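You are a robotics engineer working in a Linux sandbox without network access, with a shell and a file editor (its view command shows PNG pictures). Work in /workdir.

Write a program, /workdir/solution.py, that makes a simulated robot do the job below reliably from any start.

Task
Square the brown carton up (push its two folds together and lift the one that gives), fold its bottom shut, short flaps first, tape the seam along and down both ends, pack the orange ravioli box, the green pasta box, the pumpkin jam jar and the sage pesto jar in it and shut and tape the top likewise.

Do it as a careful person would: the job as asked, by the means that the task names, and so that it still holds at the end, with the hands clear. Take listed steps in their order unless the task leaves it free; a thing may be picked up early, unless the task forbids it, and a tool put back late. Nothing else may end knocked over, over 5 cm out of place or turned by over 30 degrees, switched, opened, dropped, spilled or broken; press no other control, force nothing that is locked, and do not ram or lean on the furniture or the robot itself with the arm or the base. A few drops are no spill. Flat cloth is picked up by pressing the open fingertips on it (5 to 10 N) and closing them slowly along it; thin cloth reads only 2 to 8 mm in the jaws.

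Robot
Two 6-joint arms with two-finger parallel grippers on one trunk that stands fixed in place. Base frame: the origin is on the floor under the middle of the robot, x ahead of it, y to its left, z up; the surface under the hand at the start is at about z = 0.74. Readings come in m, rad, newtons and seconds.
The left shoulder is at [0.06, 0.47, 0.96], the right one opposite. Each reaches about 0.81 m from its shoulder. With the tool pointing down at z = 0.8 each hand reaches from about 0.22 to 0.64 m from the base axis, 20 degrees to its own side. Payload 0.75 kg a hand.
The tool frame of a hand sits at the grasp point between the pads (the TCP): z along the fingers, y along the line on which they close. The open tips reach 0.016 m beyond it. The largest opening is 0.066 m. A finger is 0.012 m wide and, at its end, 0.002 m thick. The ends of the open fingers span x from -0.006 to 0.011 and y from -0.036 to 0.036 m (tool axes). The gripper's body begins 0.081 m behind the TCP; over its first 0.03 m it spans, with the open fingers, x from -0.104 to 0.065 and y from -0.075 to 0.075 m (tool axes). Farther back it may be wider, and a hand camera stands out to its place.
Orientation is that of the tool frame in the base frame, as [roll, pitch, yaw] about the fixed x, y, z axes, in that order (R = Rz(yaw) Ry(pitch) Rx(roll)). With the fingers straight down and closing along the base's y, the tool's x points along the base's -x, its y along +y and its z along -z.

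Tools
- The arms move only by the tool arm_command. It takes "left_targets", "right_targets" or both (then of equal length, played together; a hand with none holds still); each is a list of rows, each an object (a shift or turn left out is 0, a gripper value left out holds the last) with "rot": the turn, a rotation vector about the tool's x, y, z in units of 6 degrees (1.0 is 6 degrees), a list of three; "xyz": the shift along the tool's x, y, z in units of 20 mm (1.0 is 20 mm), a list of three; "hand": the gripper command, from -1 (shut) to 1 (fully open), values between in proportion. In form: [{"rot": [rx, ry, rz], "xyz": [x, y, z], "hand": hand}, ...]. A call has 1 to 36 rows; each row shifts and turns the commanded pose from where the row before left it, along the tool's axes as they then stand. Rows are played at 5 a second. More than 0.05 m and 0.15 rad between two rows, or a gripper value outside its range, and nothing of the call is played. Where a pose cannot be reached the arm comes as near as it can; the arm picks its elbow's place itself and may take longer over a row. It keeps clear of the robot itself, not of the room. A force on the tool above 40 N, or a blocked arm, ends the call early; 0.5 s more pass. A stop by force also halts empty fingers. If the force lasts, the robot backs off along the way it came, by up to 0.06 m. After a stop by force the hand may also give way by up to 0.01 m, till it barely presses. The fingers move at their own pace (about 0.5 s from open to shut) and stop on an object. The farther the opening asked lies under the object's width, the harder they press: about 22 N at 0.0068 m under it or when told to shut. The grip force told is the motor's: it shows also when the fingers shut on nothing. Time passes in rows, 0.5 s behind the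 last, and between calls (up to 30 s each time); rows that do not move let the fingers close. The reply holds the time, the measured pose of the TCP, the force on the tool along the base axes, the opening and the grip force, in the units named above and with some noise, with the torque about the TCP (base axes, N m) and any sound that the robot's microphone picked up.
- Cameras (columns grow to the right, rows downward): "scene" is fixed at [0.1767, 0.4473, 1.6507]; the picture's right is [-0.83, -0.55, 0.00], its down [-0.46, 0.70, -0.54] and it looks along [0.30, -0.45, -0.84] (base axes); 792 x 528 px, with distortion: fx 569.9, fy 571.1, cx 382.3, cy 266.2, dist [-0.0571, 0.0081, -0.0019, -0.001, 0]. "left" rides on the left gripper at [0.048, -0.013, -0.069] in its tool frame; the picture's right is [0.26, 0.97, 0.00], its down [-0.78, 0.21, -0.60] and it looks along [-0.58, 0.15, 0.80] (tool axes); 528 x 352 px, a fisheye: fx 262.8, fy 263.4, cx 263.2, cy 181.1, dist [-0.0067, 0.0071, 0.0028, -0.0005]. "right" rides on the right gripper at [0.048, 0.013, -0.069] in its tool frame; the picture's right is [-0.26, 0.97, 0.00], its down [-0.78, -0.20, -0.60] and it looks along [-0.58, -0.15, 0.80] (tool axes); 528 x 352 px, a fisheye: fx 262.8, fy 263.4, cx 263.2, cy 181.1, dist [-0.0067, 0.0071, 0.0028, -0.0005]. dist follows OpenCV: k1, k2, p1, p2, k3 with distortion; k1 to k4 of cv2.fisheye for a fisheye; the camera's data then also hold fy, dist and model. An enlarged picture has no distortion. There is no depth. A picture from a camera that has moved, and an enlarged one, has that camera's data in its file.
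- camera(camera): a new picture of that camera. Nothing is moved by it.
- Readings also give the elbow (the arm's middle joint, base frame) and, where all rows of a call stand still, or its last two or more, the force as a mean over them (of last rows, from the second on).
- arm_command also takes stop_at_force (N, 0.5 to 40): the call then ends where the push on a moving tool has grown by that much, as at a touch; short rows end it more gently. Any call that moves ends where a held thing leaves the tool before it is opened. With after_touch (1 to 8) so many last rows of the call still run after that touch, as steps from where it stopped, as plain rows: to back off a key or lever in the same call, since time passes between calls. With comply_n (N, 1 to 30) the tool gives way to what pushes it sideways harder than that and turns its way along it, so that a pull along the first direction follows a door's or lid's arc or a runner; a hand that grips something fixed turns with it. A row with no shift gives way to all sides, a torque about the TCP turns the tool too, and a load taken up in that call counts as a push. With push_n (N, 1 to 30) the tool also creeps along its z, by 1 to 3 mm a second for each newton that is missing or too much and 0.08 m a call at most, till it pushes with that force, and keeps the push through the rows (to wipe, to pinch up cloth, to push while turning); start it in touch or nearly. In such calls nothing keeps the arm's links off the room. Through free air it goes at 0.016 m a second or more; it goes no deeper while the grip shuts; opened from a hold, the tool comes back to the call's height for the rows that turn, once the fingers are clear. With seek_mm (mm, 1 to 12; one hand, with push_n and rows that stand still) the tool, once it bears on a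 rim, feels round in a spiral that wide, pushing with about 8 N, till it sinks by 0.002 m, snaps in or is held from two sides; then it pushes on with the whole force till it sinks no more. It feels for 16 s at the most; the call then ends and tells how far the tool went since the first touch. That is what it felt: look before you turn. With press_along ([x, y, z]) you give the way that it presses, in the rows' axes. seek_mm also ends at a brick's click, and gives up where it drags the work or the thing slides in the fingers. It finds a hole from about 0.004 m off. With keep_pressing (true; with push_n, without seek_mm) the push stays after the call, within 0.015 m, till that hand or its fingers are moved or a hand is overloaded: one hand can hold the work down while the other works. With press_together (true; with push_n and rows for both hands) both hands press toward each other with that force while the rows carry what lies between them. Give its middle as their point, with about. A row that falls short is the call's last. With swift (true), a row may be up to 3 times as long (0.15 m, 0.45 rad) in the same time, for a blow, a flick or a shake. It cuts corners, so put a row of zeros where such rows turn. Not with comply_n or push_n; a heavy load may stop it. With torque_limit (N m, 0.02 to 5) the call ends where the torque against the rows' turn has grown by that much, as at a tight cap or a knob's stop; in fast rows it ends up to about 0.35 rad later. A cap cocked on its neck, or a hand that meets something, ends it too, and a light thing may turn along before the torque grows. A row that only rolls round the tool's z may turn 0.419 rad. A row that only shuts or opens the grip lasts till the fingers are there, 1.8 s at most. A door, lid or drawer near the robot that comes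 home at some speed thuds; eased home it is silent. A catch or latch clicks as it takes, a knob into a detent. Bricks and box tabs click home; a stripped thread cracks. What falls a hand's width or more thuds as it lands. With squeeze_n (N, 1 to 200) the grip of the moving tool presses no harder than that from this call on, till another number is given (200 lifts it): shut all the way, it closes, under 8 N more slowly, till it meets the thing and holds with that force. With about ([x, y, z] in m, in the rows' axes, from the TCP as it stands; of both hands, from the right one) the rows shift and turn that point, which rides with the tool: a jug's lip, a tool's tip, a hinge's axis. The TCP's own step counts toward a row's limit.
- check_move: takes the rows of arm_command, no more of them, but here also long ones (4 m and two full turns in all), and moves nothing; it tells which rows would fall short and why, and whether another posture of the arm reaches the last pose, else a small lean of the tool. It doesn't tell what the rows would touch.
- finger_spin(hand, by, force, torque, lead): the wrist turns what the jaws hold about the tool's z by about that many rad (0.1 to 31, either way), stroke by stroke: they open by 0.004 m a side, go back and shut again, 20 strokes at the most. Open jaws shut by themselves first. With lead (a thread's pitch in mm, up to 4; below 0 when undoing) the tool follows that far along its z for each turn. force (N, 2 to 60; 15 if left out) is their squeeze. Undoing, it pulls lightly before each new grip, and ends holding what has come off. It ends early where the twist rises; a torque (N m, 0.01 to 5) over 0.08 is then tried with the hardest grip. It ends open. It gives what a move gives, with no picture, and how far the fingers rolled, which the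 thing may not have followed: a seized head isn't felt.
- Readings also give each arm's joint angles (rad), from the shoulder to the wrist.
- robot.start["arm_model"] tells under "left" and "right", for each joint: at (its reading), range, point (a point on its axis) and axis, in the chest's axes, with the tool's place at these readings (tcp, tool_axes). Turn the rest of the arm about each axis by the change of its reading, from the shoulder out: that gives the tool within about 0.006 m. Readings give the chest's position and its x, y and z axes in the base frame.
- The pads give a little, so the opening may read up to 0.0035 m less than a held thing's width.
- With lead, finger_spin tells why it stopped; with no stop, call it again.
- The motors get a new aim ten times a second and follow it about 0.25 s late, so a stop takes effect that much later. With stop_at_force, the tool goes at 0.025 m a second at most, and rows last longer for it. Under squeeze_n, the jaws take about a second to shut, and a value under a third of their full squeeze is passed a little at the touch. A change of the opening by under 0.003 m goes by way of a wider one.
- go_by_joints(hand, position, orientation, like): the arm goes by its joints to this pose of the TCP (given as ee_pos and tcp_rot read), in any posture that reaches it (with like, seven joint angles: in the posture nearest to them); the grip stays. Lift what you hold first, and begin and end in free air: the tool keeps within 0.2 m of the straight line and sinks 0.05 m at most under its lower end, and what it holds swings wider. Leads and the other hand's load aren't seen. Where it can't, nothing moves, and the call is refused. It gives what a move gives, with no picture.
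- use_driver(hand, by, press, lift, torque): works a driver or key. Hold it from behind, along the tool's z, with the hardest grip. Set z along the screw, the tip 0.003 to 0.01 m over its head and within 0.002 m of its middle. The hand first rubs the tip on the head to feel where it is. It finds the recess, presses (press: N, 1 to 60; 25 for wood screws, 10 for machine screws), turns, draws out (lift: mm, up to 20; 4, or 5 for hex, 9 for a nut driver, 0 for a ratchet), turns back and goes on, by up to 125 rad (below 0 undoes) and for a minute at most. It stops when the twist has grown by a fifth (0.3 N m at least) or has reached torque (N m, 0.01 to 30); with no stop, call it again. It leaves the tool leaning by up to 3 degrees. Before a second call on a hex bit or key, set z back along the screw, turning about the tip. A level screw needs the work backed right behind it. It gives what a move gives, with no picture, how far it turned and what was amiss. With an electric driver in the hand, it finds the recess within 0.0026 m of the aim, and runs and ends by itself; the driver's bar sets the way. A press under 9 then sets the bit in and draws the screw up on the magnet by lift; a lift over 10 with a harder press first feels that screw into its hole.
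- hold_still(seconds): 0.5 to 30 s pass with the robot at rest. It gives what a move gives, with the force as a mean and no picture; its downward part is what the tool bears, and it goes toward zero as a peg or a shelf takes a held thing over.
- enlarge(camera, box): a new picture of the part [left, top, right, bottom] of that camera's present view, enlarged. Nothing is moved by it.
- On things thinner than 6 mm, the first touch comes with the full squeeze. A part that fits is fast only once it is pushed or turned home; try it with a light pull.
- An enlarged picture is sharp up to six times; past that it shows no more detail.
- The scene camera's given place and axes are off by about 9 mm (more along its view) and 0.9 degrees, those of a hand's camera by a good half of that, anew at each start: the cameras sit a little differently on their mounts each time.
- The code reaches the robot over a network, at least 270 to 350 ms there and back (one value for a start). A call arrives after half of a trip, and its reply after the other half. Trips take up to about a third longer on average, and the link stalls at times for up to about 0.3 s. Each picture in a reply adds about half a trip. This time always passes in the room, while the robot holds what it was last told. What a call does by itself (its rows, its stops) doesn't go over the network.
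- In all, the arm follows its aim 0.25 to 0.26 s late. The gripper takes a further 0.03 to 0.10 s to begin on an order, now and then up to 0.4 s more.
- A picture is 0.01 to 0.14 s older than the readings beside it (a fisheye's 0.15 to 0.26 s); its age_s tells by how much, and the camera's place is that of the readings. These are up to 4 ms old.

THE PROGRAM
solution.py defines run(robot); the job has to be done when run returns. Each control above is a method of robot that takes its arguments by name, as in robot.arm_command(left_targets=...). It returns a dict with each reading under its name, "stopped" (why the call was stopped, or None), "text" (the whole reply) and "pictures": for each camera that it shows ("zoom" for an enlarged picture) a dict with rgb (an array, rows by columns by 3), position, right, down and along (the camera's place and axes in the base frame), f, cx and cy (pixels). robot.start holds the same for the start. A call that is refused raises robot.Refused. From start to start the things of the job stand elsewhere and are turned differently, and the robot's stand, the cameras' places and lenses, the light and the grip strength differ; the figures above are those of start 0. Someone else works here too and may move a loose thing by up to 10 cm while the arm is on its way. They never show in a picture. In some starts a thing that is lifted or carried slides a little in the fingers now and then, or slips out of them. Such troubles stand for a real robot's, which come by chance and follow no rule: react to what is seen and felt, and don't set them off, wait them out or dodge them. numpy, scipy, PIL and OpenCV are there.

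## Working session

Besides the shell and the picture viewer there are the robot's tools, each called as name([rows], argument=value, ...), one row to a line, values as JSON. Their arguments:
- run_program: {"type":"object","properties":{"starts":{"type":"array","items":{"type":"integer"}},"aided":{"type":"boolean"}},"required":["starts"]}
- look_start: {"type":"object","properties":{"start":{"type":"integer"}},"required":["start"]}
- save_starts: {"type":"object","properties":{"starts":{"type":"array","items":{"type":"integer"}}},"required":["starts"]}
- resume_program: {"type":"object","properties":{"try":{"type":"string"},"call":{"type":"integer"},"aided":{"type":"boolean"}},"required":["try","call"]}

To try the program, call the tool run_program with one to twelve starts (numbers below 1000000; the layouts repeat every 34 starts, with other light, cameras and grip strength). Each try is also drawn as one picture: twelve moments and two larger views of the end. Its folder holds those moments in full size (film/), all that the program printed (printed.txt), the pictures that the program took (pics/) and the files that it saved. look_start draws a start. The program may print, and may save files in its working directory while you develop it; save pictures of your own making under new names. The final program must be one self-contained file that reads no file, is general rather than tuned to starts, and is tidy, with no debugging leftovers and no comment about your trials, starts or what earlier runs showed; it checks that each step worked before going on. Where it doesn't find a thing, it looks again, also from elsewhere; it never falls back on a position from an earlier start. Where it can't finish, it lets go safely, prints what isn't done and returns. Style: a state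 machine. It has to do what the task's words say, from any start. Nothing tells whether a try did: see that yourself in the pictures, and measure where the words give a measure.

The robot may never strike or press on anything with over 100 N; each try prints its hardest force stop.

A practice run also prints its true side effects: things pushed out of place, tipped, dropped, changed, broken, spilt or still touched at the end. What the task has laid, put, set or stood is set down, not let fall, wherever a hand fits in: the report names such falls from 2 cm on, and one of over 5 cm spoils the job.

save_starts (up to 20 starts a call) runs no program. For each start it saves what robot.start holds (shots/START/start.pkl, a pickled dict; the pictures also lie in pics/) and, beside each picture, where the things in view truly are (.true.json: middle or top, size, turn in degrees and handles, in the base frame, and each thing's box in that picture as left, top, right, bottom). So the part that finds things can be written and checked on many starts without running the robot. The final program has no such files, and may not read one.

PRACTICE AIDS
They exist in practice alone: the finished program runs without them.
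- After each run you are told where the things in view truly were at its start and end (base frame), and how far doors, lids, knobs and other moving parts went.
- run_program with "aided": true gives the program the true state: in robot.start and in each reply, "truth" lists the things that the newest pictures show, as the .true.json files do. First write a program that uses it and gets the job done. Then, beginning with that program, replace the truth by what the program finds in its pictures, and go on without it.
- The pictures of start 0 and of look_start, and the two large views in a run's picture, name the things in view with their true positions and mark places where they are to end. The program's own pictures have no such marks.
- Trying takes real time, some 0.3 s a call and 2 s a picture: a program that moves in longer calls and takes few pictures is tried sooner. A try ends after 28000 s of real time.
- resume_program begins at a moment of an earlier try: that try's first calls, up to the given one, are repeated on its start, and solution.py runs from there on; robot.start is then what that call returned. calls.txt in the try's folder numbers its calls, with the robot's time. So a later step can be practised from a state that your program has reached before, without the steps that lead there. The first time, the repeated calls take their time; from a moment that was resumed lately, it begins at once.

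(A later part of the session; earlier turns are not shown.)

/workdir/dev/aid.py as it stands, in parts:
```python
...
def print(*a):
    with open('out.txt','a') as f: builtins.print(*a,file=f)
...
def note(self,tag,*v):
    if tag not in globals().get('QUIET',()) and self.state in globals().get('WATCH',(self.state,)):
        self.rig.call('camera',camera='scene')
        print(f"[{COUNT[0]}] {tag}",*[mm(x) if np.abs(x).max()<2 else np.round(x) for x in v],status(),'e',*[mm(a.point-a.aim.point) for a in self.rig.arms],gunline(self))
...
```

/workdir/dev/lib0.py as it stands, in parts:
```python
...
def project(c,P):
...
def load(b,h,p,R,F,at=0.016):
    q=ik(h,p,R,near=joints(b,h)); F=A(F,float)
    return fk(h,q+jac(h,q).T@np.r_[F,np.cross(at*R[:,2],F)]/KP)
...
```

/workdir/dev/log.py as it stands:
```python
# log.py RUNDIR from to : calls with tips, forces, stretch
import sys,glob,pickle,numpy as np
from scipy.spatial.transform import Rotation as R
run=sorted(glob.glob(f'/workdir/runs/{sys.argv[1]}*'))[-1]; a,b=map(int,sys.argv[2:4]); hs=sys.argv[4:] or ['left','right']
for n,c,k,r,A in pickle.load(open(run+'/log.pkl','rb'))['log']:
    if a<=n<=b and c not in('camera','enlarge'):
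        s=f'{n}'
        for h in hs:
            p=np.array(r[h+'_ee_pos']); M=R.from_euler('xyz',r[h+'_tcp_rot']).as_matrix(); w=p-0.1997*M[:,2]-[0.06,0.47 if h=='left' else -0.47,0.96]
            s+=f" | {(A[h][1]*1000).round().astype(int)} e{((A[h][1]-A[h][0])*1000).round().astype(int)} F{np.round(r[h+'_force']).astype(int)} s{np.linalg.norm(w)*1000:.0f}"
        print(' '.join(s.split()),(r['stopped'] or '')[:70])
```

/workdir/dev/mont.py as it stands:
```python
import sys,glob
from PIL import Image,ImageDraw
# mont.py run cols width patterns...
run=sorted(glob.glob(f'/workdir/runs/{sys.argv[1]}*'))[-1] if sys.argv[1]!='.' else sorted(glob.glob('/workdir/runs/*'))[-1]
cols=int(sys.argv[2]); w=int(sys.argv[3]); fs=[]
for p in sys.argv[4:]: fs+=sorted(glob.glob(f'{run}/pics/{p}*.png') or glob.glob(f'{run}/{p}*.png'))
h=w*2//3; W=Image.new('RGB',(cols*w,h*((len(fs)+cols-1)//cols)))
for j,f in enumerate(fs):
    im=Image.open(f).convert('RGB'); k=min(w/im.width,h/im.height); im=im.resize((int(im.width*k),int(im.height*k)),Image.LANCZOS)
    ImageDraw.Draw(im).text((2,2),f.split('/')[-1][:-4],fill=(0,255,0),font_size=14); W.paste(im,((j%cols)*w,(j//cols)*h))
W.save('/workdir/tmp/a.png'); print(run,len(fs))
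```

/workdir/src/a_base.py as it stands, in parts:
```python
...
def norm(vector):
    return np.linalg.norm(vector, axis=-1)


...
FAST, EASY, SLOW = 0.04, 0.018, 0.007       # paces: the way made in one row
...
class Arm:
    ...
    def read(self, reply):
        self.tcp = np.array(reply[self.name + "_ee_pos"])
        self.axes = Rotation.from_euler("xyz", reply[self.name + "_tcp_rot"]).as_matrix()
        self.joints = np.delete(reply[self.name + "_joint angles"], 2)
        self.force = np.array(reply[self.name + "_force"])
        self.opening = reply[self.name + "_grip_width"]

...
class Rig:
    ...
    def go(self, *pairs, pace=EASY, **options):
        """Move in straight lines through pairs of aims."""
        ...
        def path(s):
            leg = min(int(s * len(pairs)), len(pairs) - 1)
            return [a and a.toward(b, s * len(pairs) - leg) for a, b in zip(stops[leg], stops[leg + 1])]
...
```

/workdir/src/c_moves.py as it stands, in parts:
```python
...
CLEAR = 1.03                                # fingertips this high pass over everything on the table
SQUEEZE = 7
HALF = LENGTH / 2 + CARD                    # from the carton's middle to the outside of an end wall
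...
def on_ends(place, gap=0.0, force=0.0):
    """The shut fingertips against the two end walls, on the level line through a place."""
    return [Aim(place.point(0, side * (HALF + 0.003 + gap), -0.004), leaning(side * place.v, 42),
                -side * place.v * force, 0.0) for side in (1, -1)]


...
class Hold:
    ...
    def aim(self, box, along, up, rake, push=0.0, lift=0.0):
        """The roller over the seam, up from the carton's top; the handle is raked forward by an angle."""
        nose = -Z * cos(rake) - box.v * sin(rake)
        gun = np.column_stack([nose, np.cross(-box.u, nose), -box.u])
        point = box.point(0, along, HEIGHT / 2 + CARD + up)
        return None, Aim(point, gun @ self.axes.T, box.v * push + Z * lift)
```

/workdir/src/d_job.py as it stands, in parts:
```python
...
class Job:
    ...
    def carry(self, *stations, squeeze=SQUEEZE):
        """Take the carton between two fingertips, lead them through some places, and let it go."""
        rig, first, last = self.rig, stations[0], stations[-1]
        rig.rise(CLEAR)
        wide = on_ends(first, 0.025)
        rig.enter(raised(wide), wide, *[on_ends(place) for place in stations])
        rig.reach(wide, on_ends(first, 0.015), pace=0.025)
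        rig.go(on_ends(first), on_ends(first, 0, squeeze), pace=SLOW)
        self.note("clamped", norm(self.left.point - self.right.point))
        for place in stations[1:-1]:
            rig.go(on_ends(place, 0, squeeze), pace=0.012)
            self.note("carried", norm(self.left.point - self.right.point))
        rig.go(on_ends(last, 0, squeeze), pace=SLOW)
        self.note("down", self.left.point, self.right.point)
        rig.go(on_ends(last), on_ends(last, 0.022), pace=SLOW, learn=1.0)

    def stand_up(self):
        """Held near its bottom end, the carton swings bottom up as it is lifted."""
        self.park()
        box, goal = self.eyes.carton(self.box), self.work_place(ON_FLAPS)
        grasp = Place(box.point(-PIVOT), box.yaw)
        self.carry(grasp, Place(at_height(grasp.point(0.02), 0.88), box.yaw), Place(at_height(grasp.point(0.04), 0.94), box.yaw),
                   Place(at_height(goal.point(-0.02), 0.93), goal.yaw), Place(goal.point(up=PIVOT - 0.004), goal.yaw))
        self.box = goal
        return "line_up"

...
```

```bash
cd /workdir && for s in 14 0 24 30; do echo "--- $s"; grep -v "short_flaps\|bent" runs/037_start$s/out.txt | tr -s ' ' | cut -c1-150 | head -24; done
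```

```text
--- 14
== survey done [3] 5s | [ 393 -101 746] 18 t0
[4] goal [0 0 0] 0 | [ 393 -101 746] 18 t0 e [0 0 0] [-3 -2 5] 
== draw_near done [4] 5s | [ 393 -101 746] 18 t0
[13] span 375 [-6. 18. 0.] [ 10. -17. -6.] lw=2 | [392 -92 747] 15 t0 e [ 8 -1 2] [-3 -2 -1] 
[15] given 2 21 [-5. 18. -1.] [ 14. -12. -6.] lw=11 | [390 -92 758] 14 t0 e [ 8 -2 2] [-4 1 1] 
[17] given 6 42 [-6. 15. -2.] [ 9. -12. -3.] lw=20 | [390 -90 770] 14 t1 e [ 8 -3 2] [-5 3 2] 
[19] given 11 62 [-4. 12. -2.] [ 3. -10. -3.] lw=28 | [390 -88 780] 15 t1 e [ 9 -3 3] [-4 8 2] 
[21] mid lw=93 | [386 -43 869] 14 t31 e [ 4 -2 1] [ 5 -3 5] 
[24] deep 159 lw=135 | [368 13 914] 9 t59 e [2 0 2] [ 4 -1 6] 
[28] back lw=92 | [382 -24 847] 14 t16 e [5 6 0] [ 2 -3 3] 
== square_up done [30] 99s lw=92 | [382 -24 847] 14 t16
 carton [378 -12 817] 14 off [ 4 13 -1] -4 lw=79 | [378 -12 817] 14 t0
[39] clamped 227 lw=80 | [378 -12 820] 14 t1 e [-2 -4 4] [-8 1 -3] 
[41] carried 230 lw=80 | [389 1 833] 18 t7 e [-5 -2 -1] [-8 1 3] 
[43] carried 228 lw=82 | [391 4 818] 19 t0 e [-5 -4 -1] [-8 1 2] 
[45] carried 223 lw=82 | [391 4 818] 19 t0 e [ 6 4 -4] [-10 2 7] 
[47] down [301 -46 896] [ 451 -209 900] bbf=5 lw=81 | [394 5 818] 18 t0 e [4 1 3] [-11 3 7] 
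== stand_up done [48] 133s bbf=5 lw=81 | [394 5 818] 18 t0
 carton [390 18 819] 18 off [ 10 147 -46] -27 lw=91 | [390 18 819] 18 t0
[55] clamped 218 lw=91 | [390 18 819] 18 t0 e [ 1 -4 4] [-6 10 3] 
[57] carried 215 lw=91 | [390 18 819] 18 t0 e [ 0 -7 3] [-9 10 -4] 
[59] carried 217 lw=91 | [390 18 819] 18 t0 e [ 3 -1 -1] [-10 9 0] 
[61] down [300 -52 893] [ 452 -204 889] bbf=8 lw=91 | [389 16 819] 18 t1 e [ 2 -4 5] [-11 8 0] 
 carton [387 18 819] 18 off [ 7 148 -46] -27 lw=92 | [387 18 819] 18 t0
--- 0
== survey done [3] 4s | [ 490 -212 746] -7 t0
[4] goal [-30 15 0] 12.0 | [ 490 -212 746] -7 t0 e [-3 0 3] [ 0 -1 0] 
[16] missed [ 7 -4 0] -4.0 | [ 468 -201 746] 1 t0 e [-3 1 4] [-1 -3 4] 
== draw_near done [16] 25s | [ 468 -201 746] 1 t0
[25] span 372 [ 7. 5. -4.] [ -3. -13. -2.] lw=2 | [ 472 -185 746] -1 t0 e [1 1 0] [-5 6 -2] 
[27] given 2 16 [ 6. 6. -3.] [ 10. -14. -6.] lw=8 | [ 476 -182 754] 0 t0 e [3 2 1] [-4 3 -4] 
[29] given 4 35 [-2. 13. -3.] [ -2. -12. -6.] lw=16 | [ 476 -180 765] 0 t0 e [4 2 1] [-6 5 -5] 
[31] given 9 57 [ 7. 4. -3.] [ -0. -10. -4.] lw=25 | [ 478 -178 776] 0 t1 e [4 1 2] [-4 8 -3] 
[33] mid lw=88 | [ 482 -134 861] 0 t28 e [ 5 4 -3] [ 3 -6 1] 
[36] deep 164 lw=135 | [484 -76 909] -1 t59 e [ 3 3 -3] [ 4 -3 2] 
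[40] back lw=82 | [ 494 -130 848] 0 t20 e [16 13 13] [ 6 -7 6] 
== square_up done [42] 116s lw=82 | [ 494 -130 848] 0 t20
 carton [ 486 -110 816] 2 off [16 8 -2] 1 | [ 486 -110 816] 2 t0
[51] clamped 231 lw=77 | [ 492 -107 824] 4 t3 e [-1 0 5] [-2 3 1] 
[53] carried 228 lw=76 | [ 510 -105 864] 7 t22 e [-4 0 -2] [-5 5 -4] 
[55] carried 225 lw=76 rbf=2 | [531 -99 886] 15 t53 e [-4 -3 -1] [-4 5 -4] 
[57] carried 220 lw=70 rbf=2 | [428 -88 878] 54 t42 e [8 2 9] [-7 5 1] 
[59] down [324 -48 906] [ 475 -209 892] ftf=2 lw=70 | [446 -70 861] 53 t26 e [ 7 0 12] [-7 3 -1] 
== stand_up done [60] 147s ftf=2 lw=70 | [446 -70 861] 53 t26
 carton [424 -80 816] 55 off [ 23 50 -49] 10 | [424 -80 816] 55 t0
[69] clamped 217 lw=76 | [424 -80 816] 55 t0 e [ 3 -2 6] [-8 11 0] 
[71] carried 214 lw=76 | [424 -80 816] 55 t0 e [ 3 -2 0] [-11 11 -2] 
[73] carried 215 lw=76 | [424 -80 816] 55 t0 e [ 4 -5 7] [-6 11 0] 
[75] down [323 -52 898] [ 476 -202 893] lw=76 | [424 -80 816] 55 t0 e [ 5 -5 9] [-6 10 4] 
--- 24
== survey done [3] 4s | [ 490 -199 746] 30 t0
[4] goal [-15 -30 0] 0 | [ 490 -199 746] 30 t0 e [-2 1 7] [ 0 1 -3] 
[16] missed [3 5 0] -2.0 | [ 479 -224 746] 28 t0 e [-3 1 4] [-6 -2 -2] 
== draw_near done [16] 26s | [ 479 -224 746] 28 t0
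[25] span 366 [-7. 12. -1.] [ 20. -16. -6.] lw=2 | [ 472 -207 746] 26 t0 e [ 5 -1 2] [-9 6 1] 
[27] given 2 21 [-7. 16. -1.] [ 15. -20. -2.] lw=11 | [ 471 -206 758] 26 t0 e [6 0 2] [-7 -2 1] 
[29] given 4 41 [-7. 13. -1.] [ 12. -16. -2.] lw=18 | [ 471 -203 767] 26 t0 e [6 0 2] [-9 0 1] 
[31] given 9 63 [-7. 12. -1.] [ 8. -12. -1.] lw=27 | [ 470 -200 778] 26 t0 e [ 6 -1 2] [-8 6 3] 
[33] mid lw=89 | [ 458 -160 862] 27 t30 e [4 2 0] [ 3 -3 3] 
[36] deep 163 lw=135 | [ 430 -110 908] 28 t58 e [ 3 4 -3] [ 4 -3 8] 
 ! 39 [] stopped in row 12 (left hand): the force on the tool passed its limit at 40 N (the reading
[40] back lw=107 | [ 457 -168 892] 25 t59 e [0 0 0] [0 0 0] 
== square_up done [42] 118s lw=107 | [ 457 -168 892] 25 t59
 carton [ 477 -210 847] 25 off [ 31 -59 29] -3 lw=70 | [ 477 -210 847] 25 t70
[51] clamped 219 lw=70 | [ 477 -210 847] 25 t70 e [ 5 -3 12] [-4 8 3] 
[53] carried 220 lw=70 | [ 477 -210 847] 25 t70 e [ 4 -4 4] [-4 7 4] 
[55] carried 221 lw=70 | [ 477 -210 847] 25 t70 e [ 4 -3 3] [-5 6 3] 
[57] carried 220 lw=63 | [ 467 -190 844] 24 t57 e [7 0 4] [-6 5 8] 
[59] down [323 -48 902] [ 480 -206 903] lw=54 | [ 464 -182 833] 25 t51 e [ 5 -1 8] [-3 6 9] 
== stand_up done [60] 149s lw=54 | [ 464 -182 833] 25 t51
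 carton [ 466 -188 833] 25 off [ 66 -58 -32] -20 lw=54 | [ 466 -188 833] 25 t54
[69] clamped 218 lw=58 | [ 469 -194 837] 25 t58 e [ 4 -3 3] [-5 9 5] 
[71] carried 214 lw=60 | [ 470 -196 838] 25 t60 e [ 7 -5 0] [-6 10 6] 
[73] carried 218 lw=58 | [ 464 -184 838] 25 t52 e [ 7 -2 0] [-6 6 11] 
--- 30
== survey done [3] 4s | [ 414 -166 746] -34 t0
[4] goal [0 0 0] 24.0 | [ 414 -166 746] -34 t0 e [1 1 2] [ 0 -3 0] 
[16] missed [-23 12 0] -8.0 | [ 390 -154 746] -18 t0 e [ 1 -2 7] [ 0 -2 -2] 
== draw_near done [16] 27s | [ 390 -154 746] -18 t0
[25] span 370 [-3. 15. 5.] [ -9. -14. 4.] lw=2 | [ 395 -136 747] -17 t0 e [ 5 -1 4] [11 5 3] 
[27] given 6 22 [ 1. 14. 4.] [ -6. -14. -8.] lw=2 | [ 400 -133 758] -17 t4 e [ 7 -1 6] [13 3 2] 
[29] given 8 45 [ 2. 11. 4.] [ -5. -12. -6.] lw=2 | [ 402 -131 769] -17 t7 e [ 8 -2 7] [17 4 5] 
[31] mid lw=2 | [ 405 -127 746] -16 t0 e [ 2 -2 -4] [10 1 5] 
[34] deep 157 lw=2 | [ 405 -127 746] -16 t0 e [ 1 0 -3] [5 0 4] 
[38] back lw=2 | [ 405 -127 746] -16 t0 e [4 2 4] [ 2 -4 -5] 
== square_up done [40] 117s lw=2 | [ 405 -127 746] -16 t0
 carton [ 405 -127 746] -16 off [-18 -49 -72] 2 | [ 405 -127 746] -16 t0
[49] clamped 221 lw=2 | [ 405 -127 746] -16 t0 e [-11 -6 2] [-2 4 1] 
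[51] carried 221 lw=2 | [ 405 -127 746] -16 t0 e [-13 -6 -6] [-2 3 0] 
[53] carried 221 lw=2 | [ 405 -127 746] -16 t0 e [-12 -8 2] [ 0 1 -1] 
[55] carried 223 lw=2 | [ 405 -127 746] -16 t0 e [6 3 1] [-10 3 -4] 
[57] down [302 -47 896] [ 453 -209 890] lw=2 | [ 405 -127 746] -16 t0 e [5 1 3] [-9 4 -4] 
== stand_up done [58] 149s lw=2 | [ 405 -127 746] -16 t0
 carton [ 405 -127 746] -16 off [ 25 3 -119] -61 | [ 405 -127 746] -16 t0
[67] clamped 223 lw=2 | [ 405 -127 746] -16 t0 e [-8 -6 4] [3 2 8] 
[69] carried 223 lw=2 | [ 405 -127 746] -16 t0 e [-11 -5 -3] [1 2 8] 
[71] carried 228 lw=2 | [ 405 -127 746] -16 t0 e [5 5 3] [-7 0 5] 
[73] down [303 -44 893] [ 457 -212 893] lw=2 | [ 405 -127 746] -16 t0 e [6 3 5] [-6 1 5] 
 carton [ 405 -127 746] -16 off [ 25 3 -119] -61 | [ 405 -127 746] -16 t0
```

```bash
cd /workdir && python3 - <<'E'
s=open('src/d_job.py').read()
a=s.index('        rig.go(on_ends(first), on_ends(first, 0, squeeze), pace=SLOW)'); b=s.index('    def stand_up(self):')
s=s[:a]+'''        rig.go(on_ends(first), on_ends(first, -0.003, squeeze), pace=SLOW)
        gap = (norm(self.left.point - self.right.point) - norm(np.subtract(*[aim.point for aim in on_ends(first)]))) / 2
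        self.note("clamped", gap, self.left.force, self.right.force)
        rig.go(on_ends(first, gap, squeeze), pace=SLOW)
        for place in stations[1:-1]:
            rig.go(on_ends(place, gap, squeeze), pace=0.012)
            self.note("carried", norm(self.left.point - self.right.point), (self.left.point + self.right.point) / 2, self.left.force, self.right.force)
        rig.go(on_ends(last, gap, squeeze), pace=SLOW)
        self.note("down", self.left.point, self.right.point)
        rig.go(on_ends(last, gap), on_ends(last, 0.022), pace=SLOW, learn=1.0)

'''+s[b:]
open('src/d_job.py','w').write(s)
E
sed -i 's/^SQUEEZE = 7/SQUEEZE = 12/' src/c_moves.py; ./mk -t -r 037_start14 stand_up -s line_up; python3 dev/log.py 037_start30 17 29;  python3 dev/log.py 037_start0 21 26 left; python3 dev/log.py 037_start14 9 14 left
```

```text
resume runs/037_start14 call 30
17 | [450 33 912] e[-1 -2 -8] F[-15 13 -2] s580 | [ 325 -342 920] e[-3 6 0] F[ 0 -1 4] s311 
18 | [448 37 755] e[-3 2 3] F[ 4 -3 5] s550 | [ 325 -344 754] e[-2 4 2] F[ 3 -1 3] s257 
19 | [448 37 747] e[-4 2 -5] F[-5 5 2] s551 | [ 323 -348 750] e[-4 0 -2] F[-4 -1 3] s257 
20 | [450 36 749] e[-2 1 -3] F[-8 8 2] s553 | [ 325 -348 750] e[-2 -1 -2] F[-7 0 4] s259 
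21 | [452 35 743] e[0 0 3] F[-15 12 11] s554 | [ 327 -348 742] e[-1 0 2] F[-15 -8 25] s259 
22 | [452 35 745] e[1 0 2] F[-11 9 0] s555 | [ 326 -348 745] e[-1 -1 -1] F[-1 1 -7] s259 
23 | [454 36 746] e[2 1 3] F[-10 10 0] s555 | [ 342 -322 749] e[8 3 2] F[-6 -5 3] s279 
24 | [457 34 747] e[ 5 -1 4] F[-3 15 5] s556 | [ 345 -319 750] e[11 5 3] F[ -9 -14 4] s281 
26 | [459 34 749] e[ 7 -1 6] F[ 1 14 4] s556 | [ 358 -316 772] e[13 3 2] F[ -6 -14 -8] s293 
28 | [460 33 750] e[ 8 -2 7] F[ 2 11 4] s557 | [ 362 -313 794] e[17 4 5] F[ -5 -12 -6] s298 
21 | [464 -2 745] e[0 0 5] F[-5 6 5] s568 
22 | [463 -1 745] e[-1 1 0] F[ 11 -12 -5] s568 
23 | [463 0 745] e[-1 2 0] F[ 10 -10 -5] s568 
24 | [465 -1 746] e[1 1 0] F[ 7 5 -4] s568 
26 | [467 0 746] e[3 2 1] F[ 6 6 -3] s568 
9 | [329 90 741] e[-2 2 1] F[-6 8 18] s401 
10 | [329 90 741] e[0 0 0] F[ 3 -4 1] s400 
11 | [330 89 742] e[1 0 0] F[ 3 -4 -3] s400 
12 | [337 88 743] e[ 8 -1 2] F[-6 18 0] s399 
14 | [337 88 743] e[ 8 -2 2] F[-5 18 -1] s400 
```

resume_program(try="037_start14", call=30, aided=true)

```text
start 14: the program ran to its end; ended at 135 s after 19 calls; force stops 0; side effects: none; picture: runs/038_start14/film.png
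truly, at the start (base frame, m): brown carton middle [0.369, -0.03, 0.742], turned -72.0 degrees; orange ravioli box middle [0.518, 0.282, 0.768], turned -83.0 degrees; brown carton inside top [0.327, -0.044, 0.818], turned -72.0 degrees; green pasta box middle [0.424, 0.271, 0.768], turned -83.0 degrees; pumpkin jam jar middle [0.314, 0.306, 0.772], turned -83.0 degrees; sage pesto jar middle [0.325, 0.211, 0.772], turned -83.0 degrees; gift board middle [0.414, 0.27, 0.744], turned -83.0 degrees; brown carton left wall middle [0.358, 0.004, 0.748], turned to 2.0 degrees (shut 90.0, open 0.0); brown carton left bottom flap middle [0.278, -0.023, 0.748], turned to 0.0 degrees (shut 90.0, open 0.0); brown carton front bottom flap middle [0.285, -0.058, 0.742], turned to 0.0 degrees (shut 90.0, open 0.0); brown carton left top flap middle [0.439, 0.031, 0.748], turned to 0.0 degrees (shut 90.0, open 0.0); brown carton front top flap middle [0.454, -0.002, 0.742], turned to 0.0 degrees (shut 90.0, open 0.0); brown carton back wall middle [0.417, -0.172, 0.751], turned to 178.0 degrees (shut 90.0, open 0.0); brown carton back bottom flap middle [0.332, -0.2, 0.751], turned to 0.0 degrees (shut 90.0, open 0.0); brown carton back top flap middle [0.501, -0.144, 0.751], turned to 0.0 degrees (shut 90.0, open 0.0); brown carton right bottom flap middle [0.347, -0.232, 0.744], turned to -0.0 degrees (shut 90.0, open 0.0)
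truly, at the end (base frame, m): brown carton middle [0.326, -0.177, 0.866], turned -25.0 degrees; orange ravioli box middle [0.518, 0.282, 0.768], turned -83.0 degrees; green pasta box middle [0.424, 0.271, 0.768], turned -83.0 degrees; pumpkin jam jar middle [0.314, 0.306, 0.772], turned -83.0 degrees; sage pesto jar middle [0.325, 0.211, 0.772], turned -83.0 degrees; brown carton left wall middle [0.282, -0.079, 0.866], turned to 65.4 degrees (shut 90.0, open 0.0); brown carton right bottom flap middle [0.484, -0.173, 0.951], turned to 1.5 degrees (shut 90.0, open 0.0); brown carton left bottom flap middle [0.283, -0.08, 0.951], turned to 1.4 degrees (shut 90.0, open 0.0); brown carton right wall middle [0.485, -0.173, 0.866], turned to 65.4 degrees (shut 90.0, open 0.0); brown carton left top flap middle [0.282, -0.079, 0.782], turned to 0.0 degrees (shut 90.0, open 0.0); brown carton right top flap middle [0.485, -0.174, 0.782], turned to -0.0 degrees (shut 90.0, open 0.0); brown carton front bottom flap middle [0.326, -0.177, 0.955], turned to 0.2 degrees (shut 90.0, open 0.0); brown carton back bottom flap middle [0.441, -0.076, 0.955], turned to 0.7 degrees (shut 90.0, open 0.0); brown carton back wall middle [0.441, -0.075, 0.866], turned to 114.6 degrees (shut 90.0, open 0.0); brown carton front top flap middle [0.326, -0.177, 0.778], turned to -0.7 degrees (shut 90.0, open 0.0); brown carton back top flap middle [0.441, -0.076, 0.778], turned to 0.3 degrees (shut 90.0, open 0.0)
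truly, parts that move: brown carton left wall turns from 90 (shut) to 0 (open) degrees: 2 at the start, 2 to 134.7 on the way, 65.4 at the end; brown carton left bottom flap turns from 90 (shut) to 0 (open) degrees: 0 at the start, 0 to 1.6 on the way, 1.4 at the end; brown carton front bottom flap turns from 90 (shut) to 0 (open) degrees: 0 at the start, 0 to 0.2 on the way, 0.2 at the end; brown carton left top flap turns from 90 (shut) to 0 (open) degrees: 0 at the start, 0 to 0 on the way, 0 at the end; brown carton front top flap turns from 90 (shut) to 0 (open) degrees: 0 at the start, -0.7 to 0.2 on the way, -0.7 at the end; brown carton back wall turns from 90 (shut) to 0 (open) degrees: 178 at the start, 45.3 to 178 on the way, 114.6 at the end; brown carton back bottom flap turns from 90 (shut) to 0 (open) degrees: 0 at the start, 0 to 0.7 on the way, 0.7 at the end; brown carton back top flap turns from 90 (shut) to 0 (open) degrees: 0 at the start, 0 to 0.3 on the way, 0.3 at the end
```

```bash
cd /workdir && tr -s ' ' < runs/038_start14/out.txt | cut -c1-190; python3 dev/mont.py 038 4 330 0[3-9] 1
```

```text
 carton [378 -12 817] 14 off [ 4 13 -1] -4 lw=79 | [378 -12 817] 14 t0
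[39] clamped -10 [-6. 8. 2.] [-1. -3. -4.] lw=62 | [375 -19 840] 13 t11 e [-2 -9 7] [-13 5 -2] 
[42] carried 197 [355 -17 879] [-1. 2. -6.] [-0. -1. -6.] lw=52 | [408 -12 886] 23 t31 e [-2 -7 4] [-12 6 3] 
[44] carried 196 [375 -12 939] [-1. -0. -5.] [-1. 0. -6.] lw=58 | [398 -14 866] 33 t90 e [-2 -8 4] [-12 6 3] 
[46] carried 188 [ 361 -142 931] [-2. 12. -1.] [-13. -3. -1.] lbf=2 lw=56 | [ 379 -132 866] 67 t90 e [ 7 -3 3] [-17 8 7] 
[48] down [305 -67 910] [ 440 -196 903] lw=54 | [ 383 -126 866] 69 t90 e [ 0 -12 17] [-15 9 9] 
== stand_up done [49] 135s lw=54 | [ 383 -126 866] 69 t90
/workdir/runs/038_start14 6
```

View /workdir/tmp/a.png

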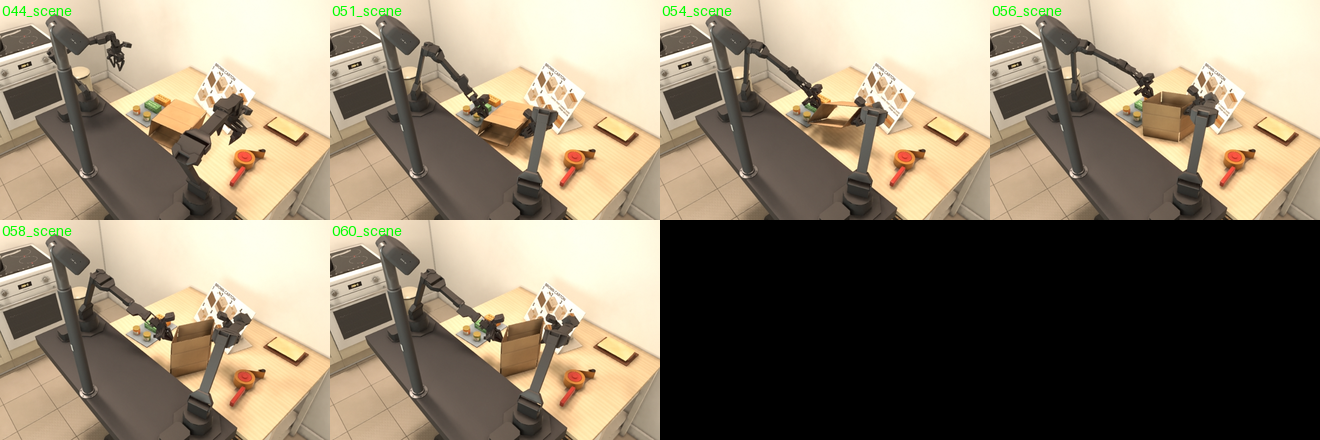

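```bash
cd /workdir && python3 - <<'E'
import pickle,numpy as np,sys
sys.path.insert(0,'dev'); import lib0 as L, cv2
for n,c,k,r,A in pickle.load(open('runs/037_start24/log.pkl','rb'))['log']:
    if 30<=n<=42 and c=='arm_command': print(n,np.round(r['left_joint angles'],2),np.round(r['left_force']),np.round(A['left'][2],3))
tiles=[]
for s in (14,3,9,21):
    c=pickle.load(open(f'shots/{s}/start.pkl','rb'))['pictures']['scene']; im=c['rgb'].copy(); print(s,np.round(c['position'],2))
    for z,col in((0.83,(255,0,0)),(0.78,(0,255,0))):
      for x in(0.17,):
        uv=L.project(c,np.array([[x,y,z] for y in np.linspace(-.6,.6,13)])); cv2.polylines(im,[uv.round().astype(int)],0,col)
    tiles.append(cv2.resize(im,(600,400)))
cv2.imwrite('tmp/a.png',np.vstack([np.hstack(tiles[:2]),np.hstack(tiles[2:])])[:,:,::-1])
E
```

```text
30 [ 0.99  0.93  0.    1.14  0.04  0.72 -0.12] [-7. 12. -1.] [-0.007 -0.015 -0.005  0.009  0.002  0.001]
32 [ 0.97  0.63  0.    1.4   0.12  0.52 -0.18] [  7. -10.  -2.] [-0.007 -0.015 -0.005  0.009  0.002  0.001]
34 [ 0.97  0.52  0.    1.52  0.2   0.36 -0.27] [ 7. -9. -3.] [-0.007 -0.015 -0.005  0.009  0.002  0.001]
35 [ 0.96  0.43  0.    1.63  0.43  0.21 -0.49] [ 5. -8. -3.] [-0.003 -0.017 -0.003  0.009  0.002  0.001]
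39 [ 0.96  0.51  0.    1.66  2.33  0.14 -2.41] [0. 3. 2.] [ 0.002 -0.018 -0.005  0.009 -0.    -0.002]
41 [ 0.96  0.49  0.    1.72  2.48  0.18 -2.58] [ 5. -9. -4.] [ 0.002 -0.018 -0.005  0.009 -0.    -0.002]
42 [ 0.95  0.3   0.    1.87  2.28  0.15 -2.38] [ 4. -8. -5.] [ 0.002 -0.018 -0.005  0.009 -0.    -0.002]
14 [-0.54 -0.93  1.92]
3 [-0.25  0.95  2.13]
9 [ 0.17 -0.94  1.65]
21 [ 0.28 -0.69  1.49]
```

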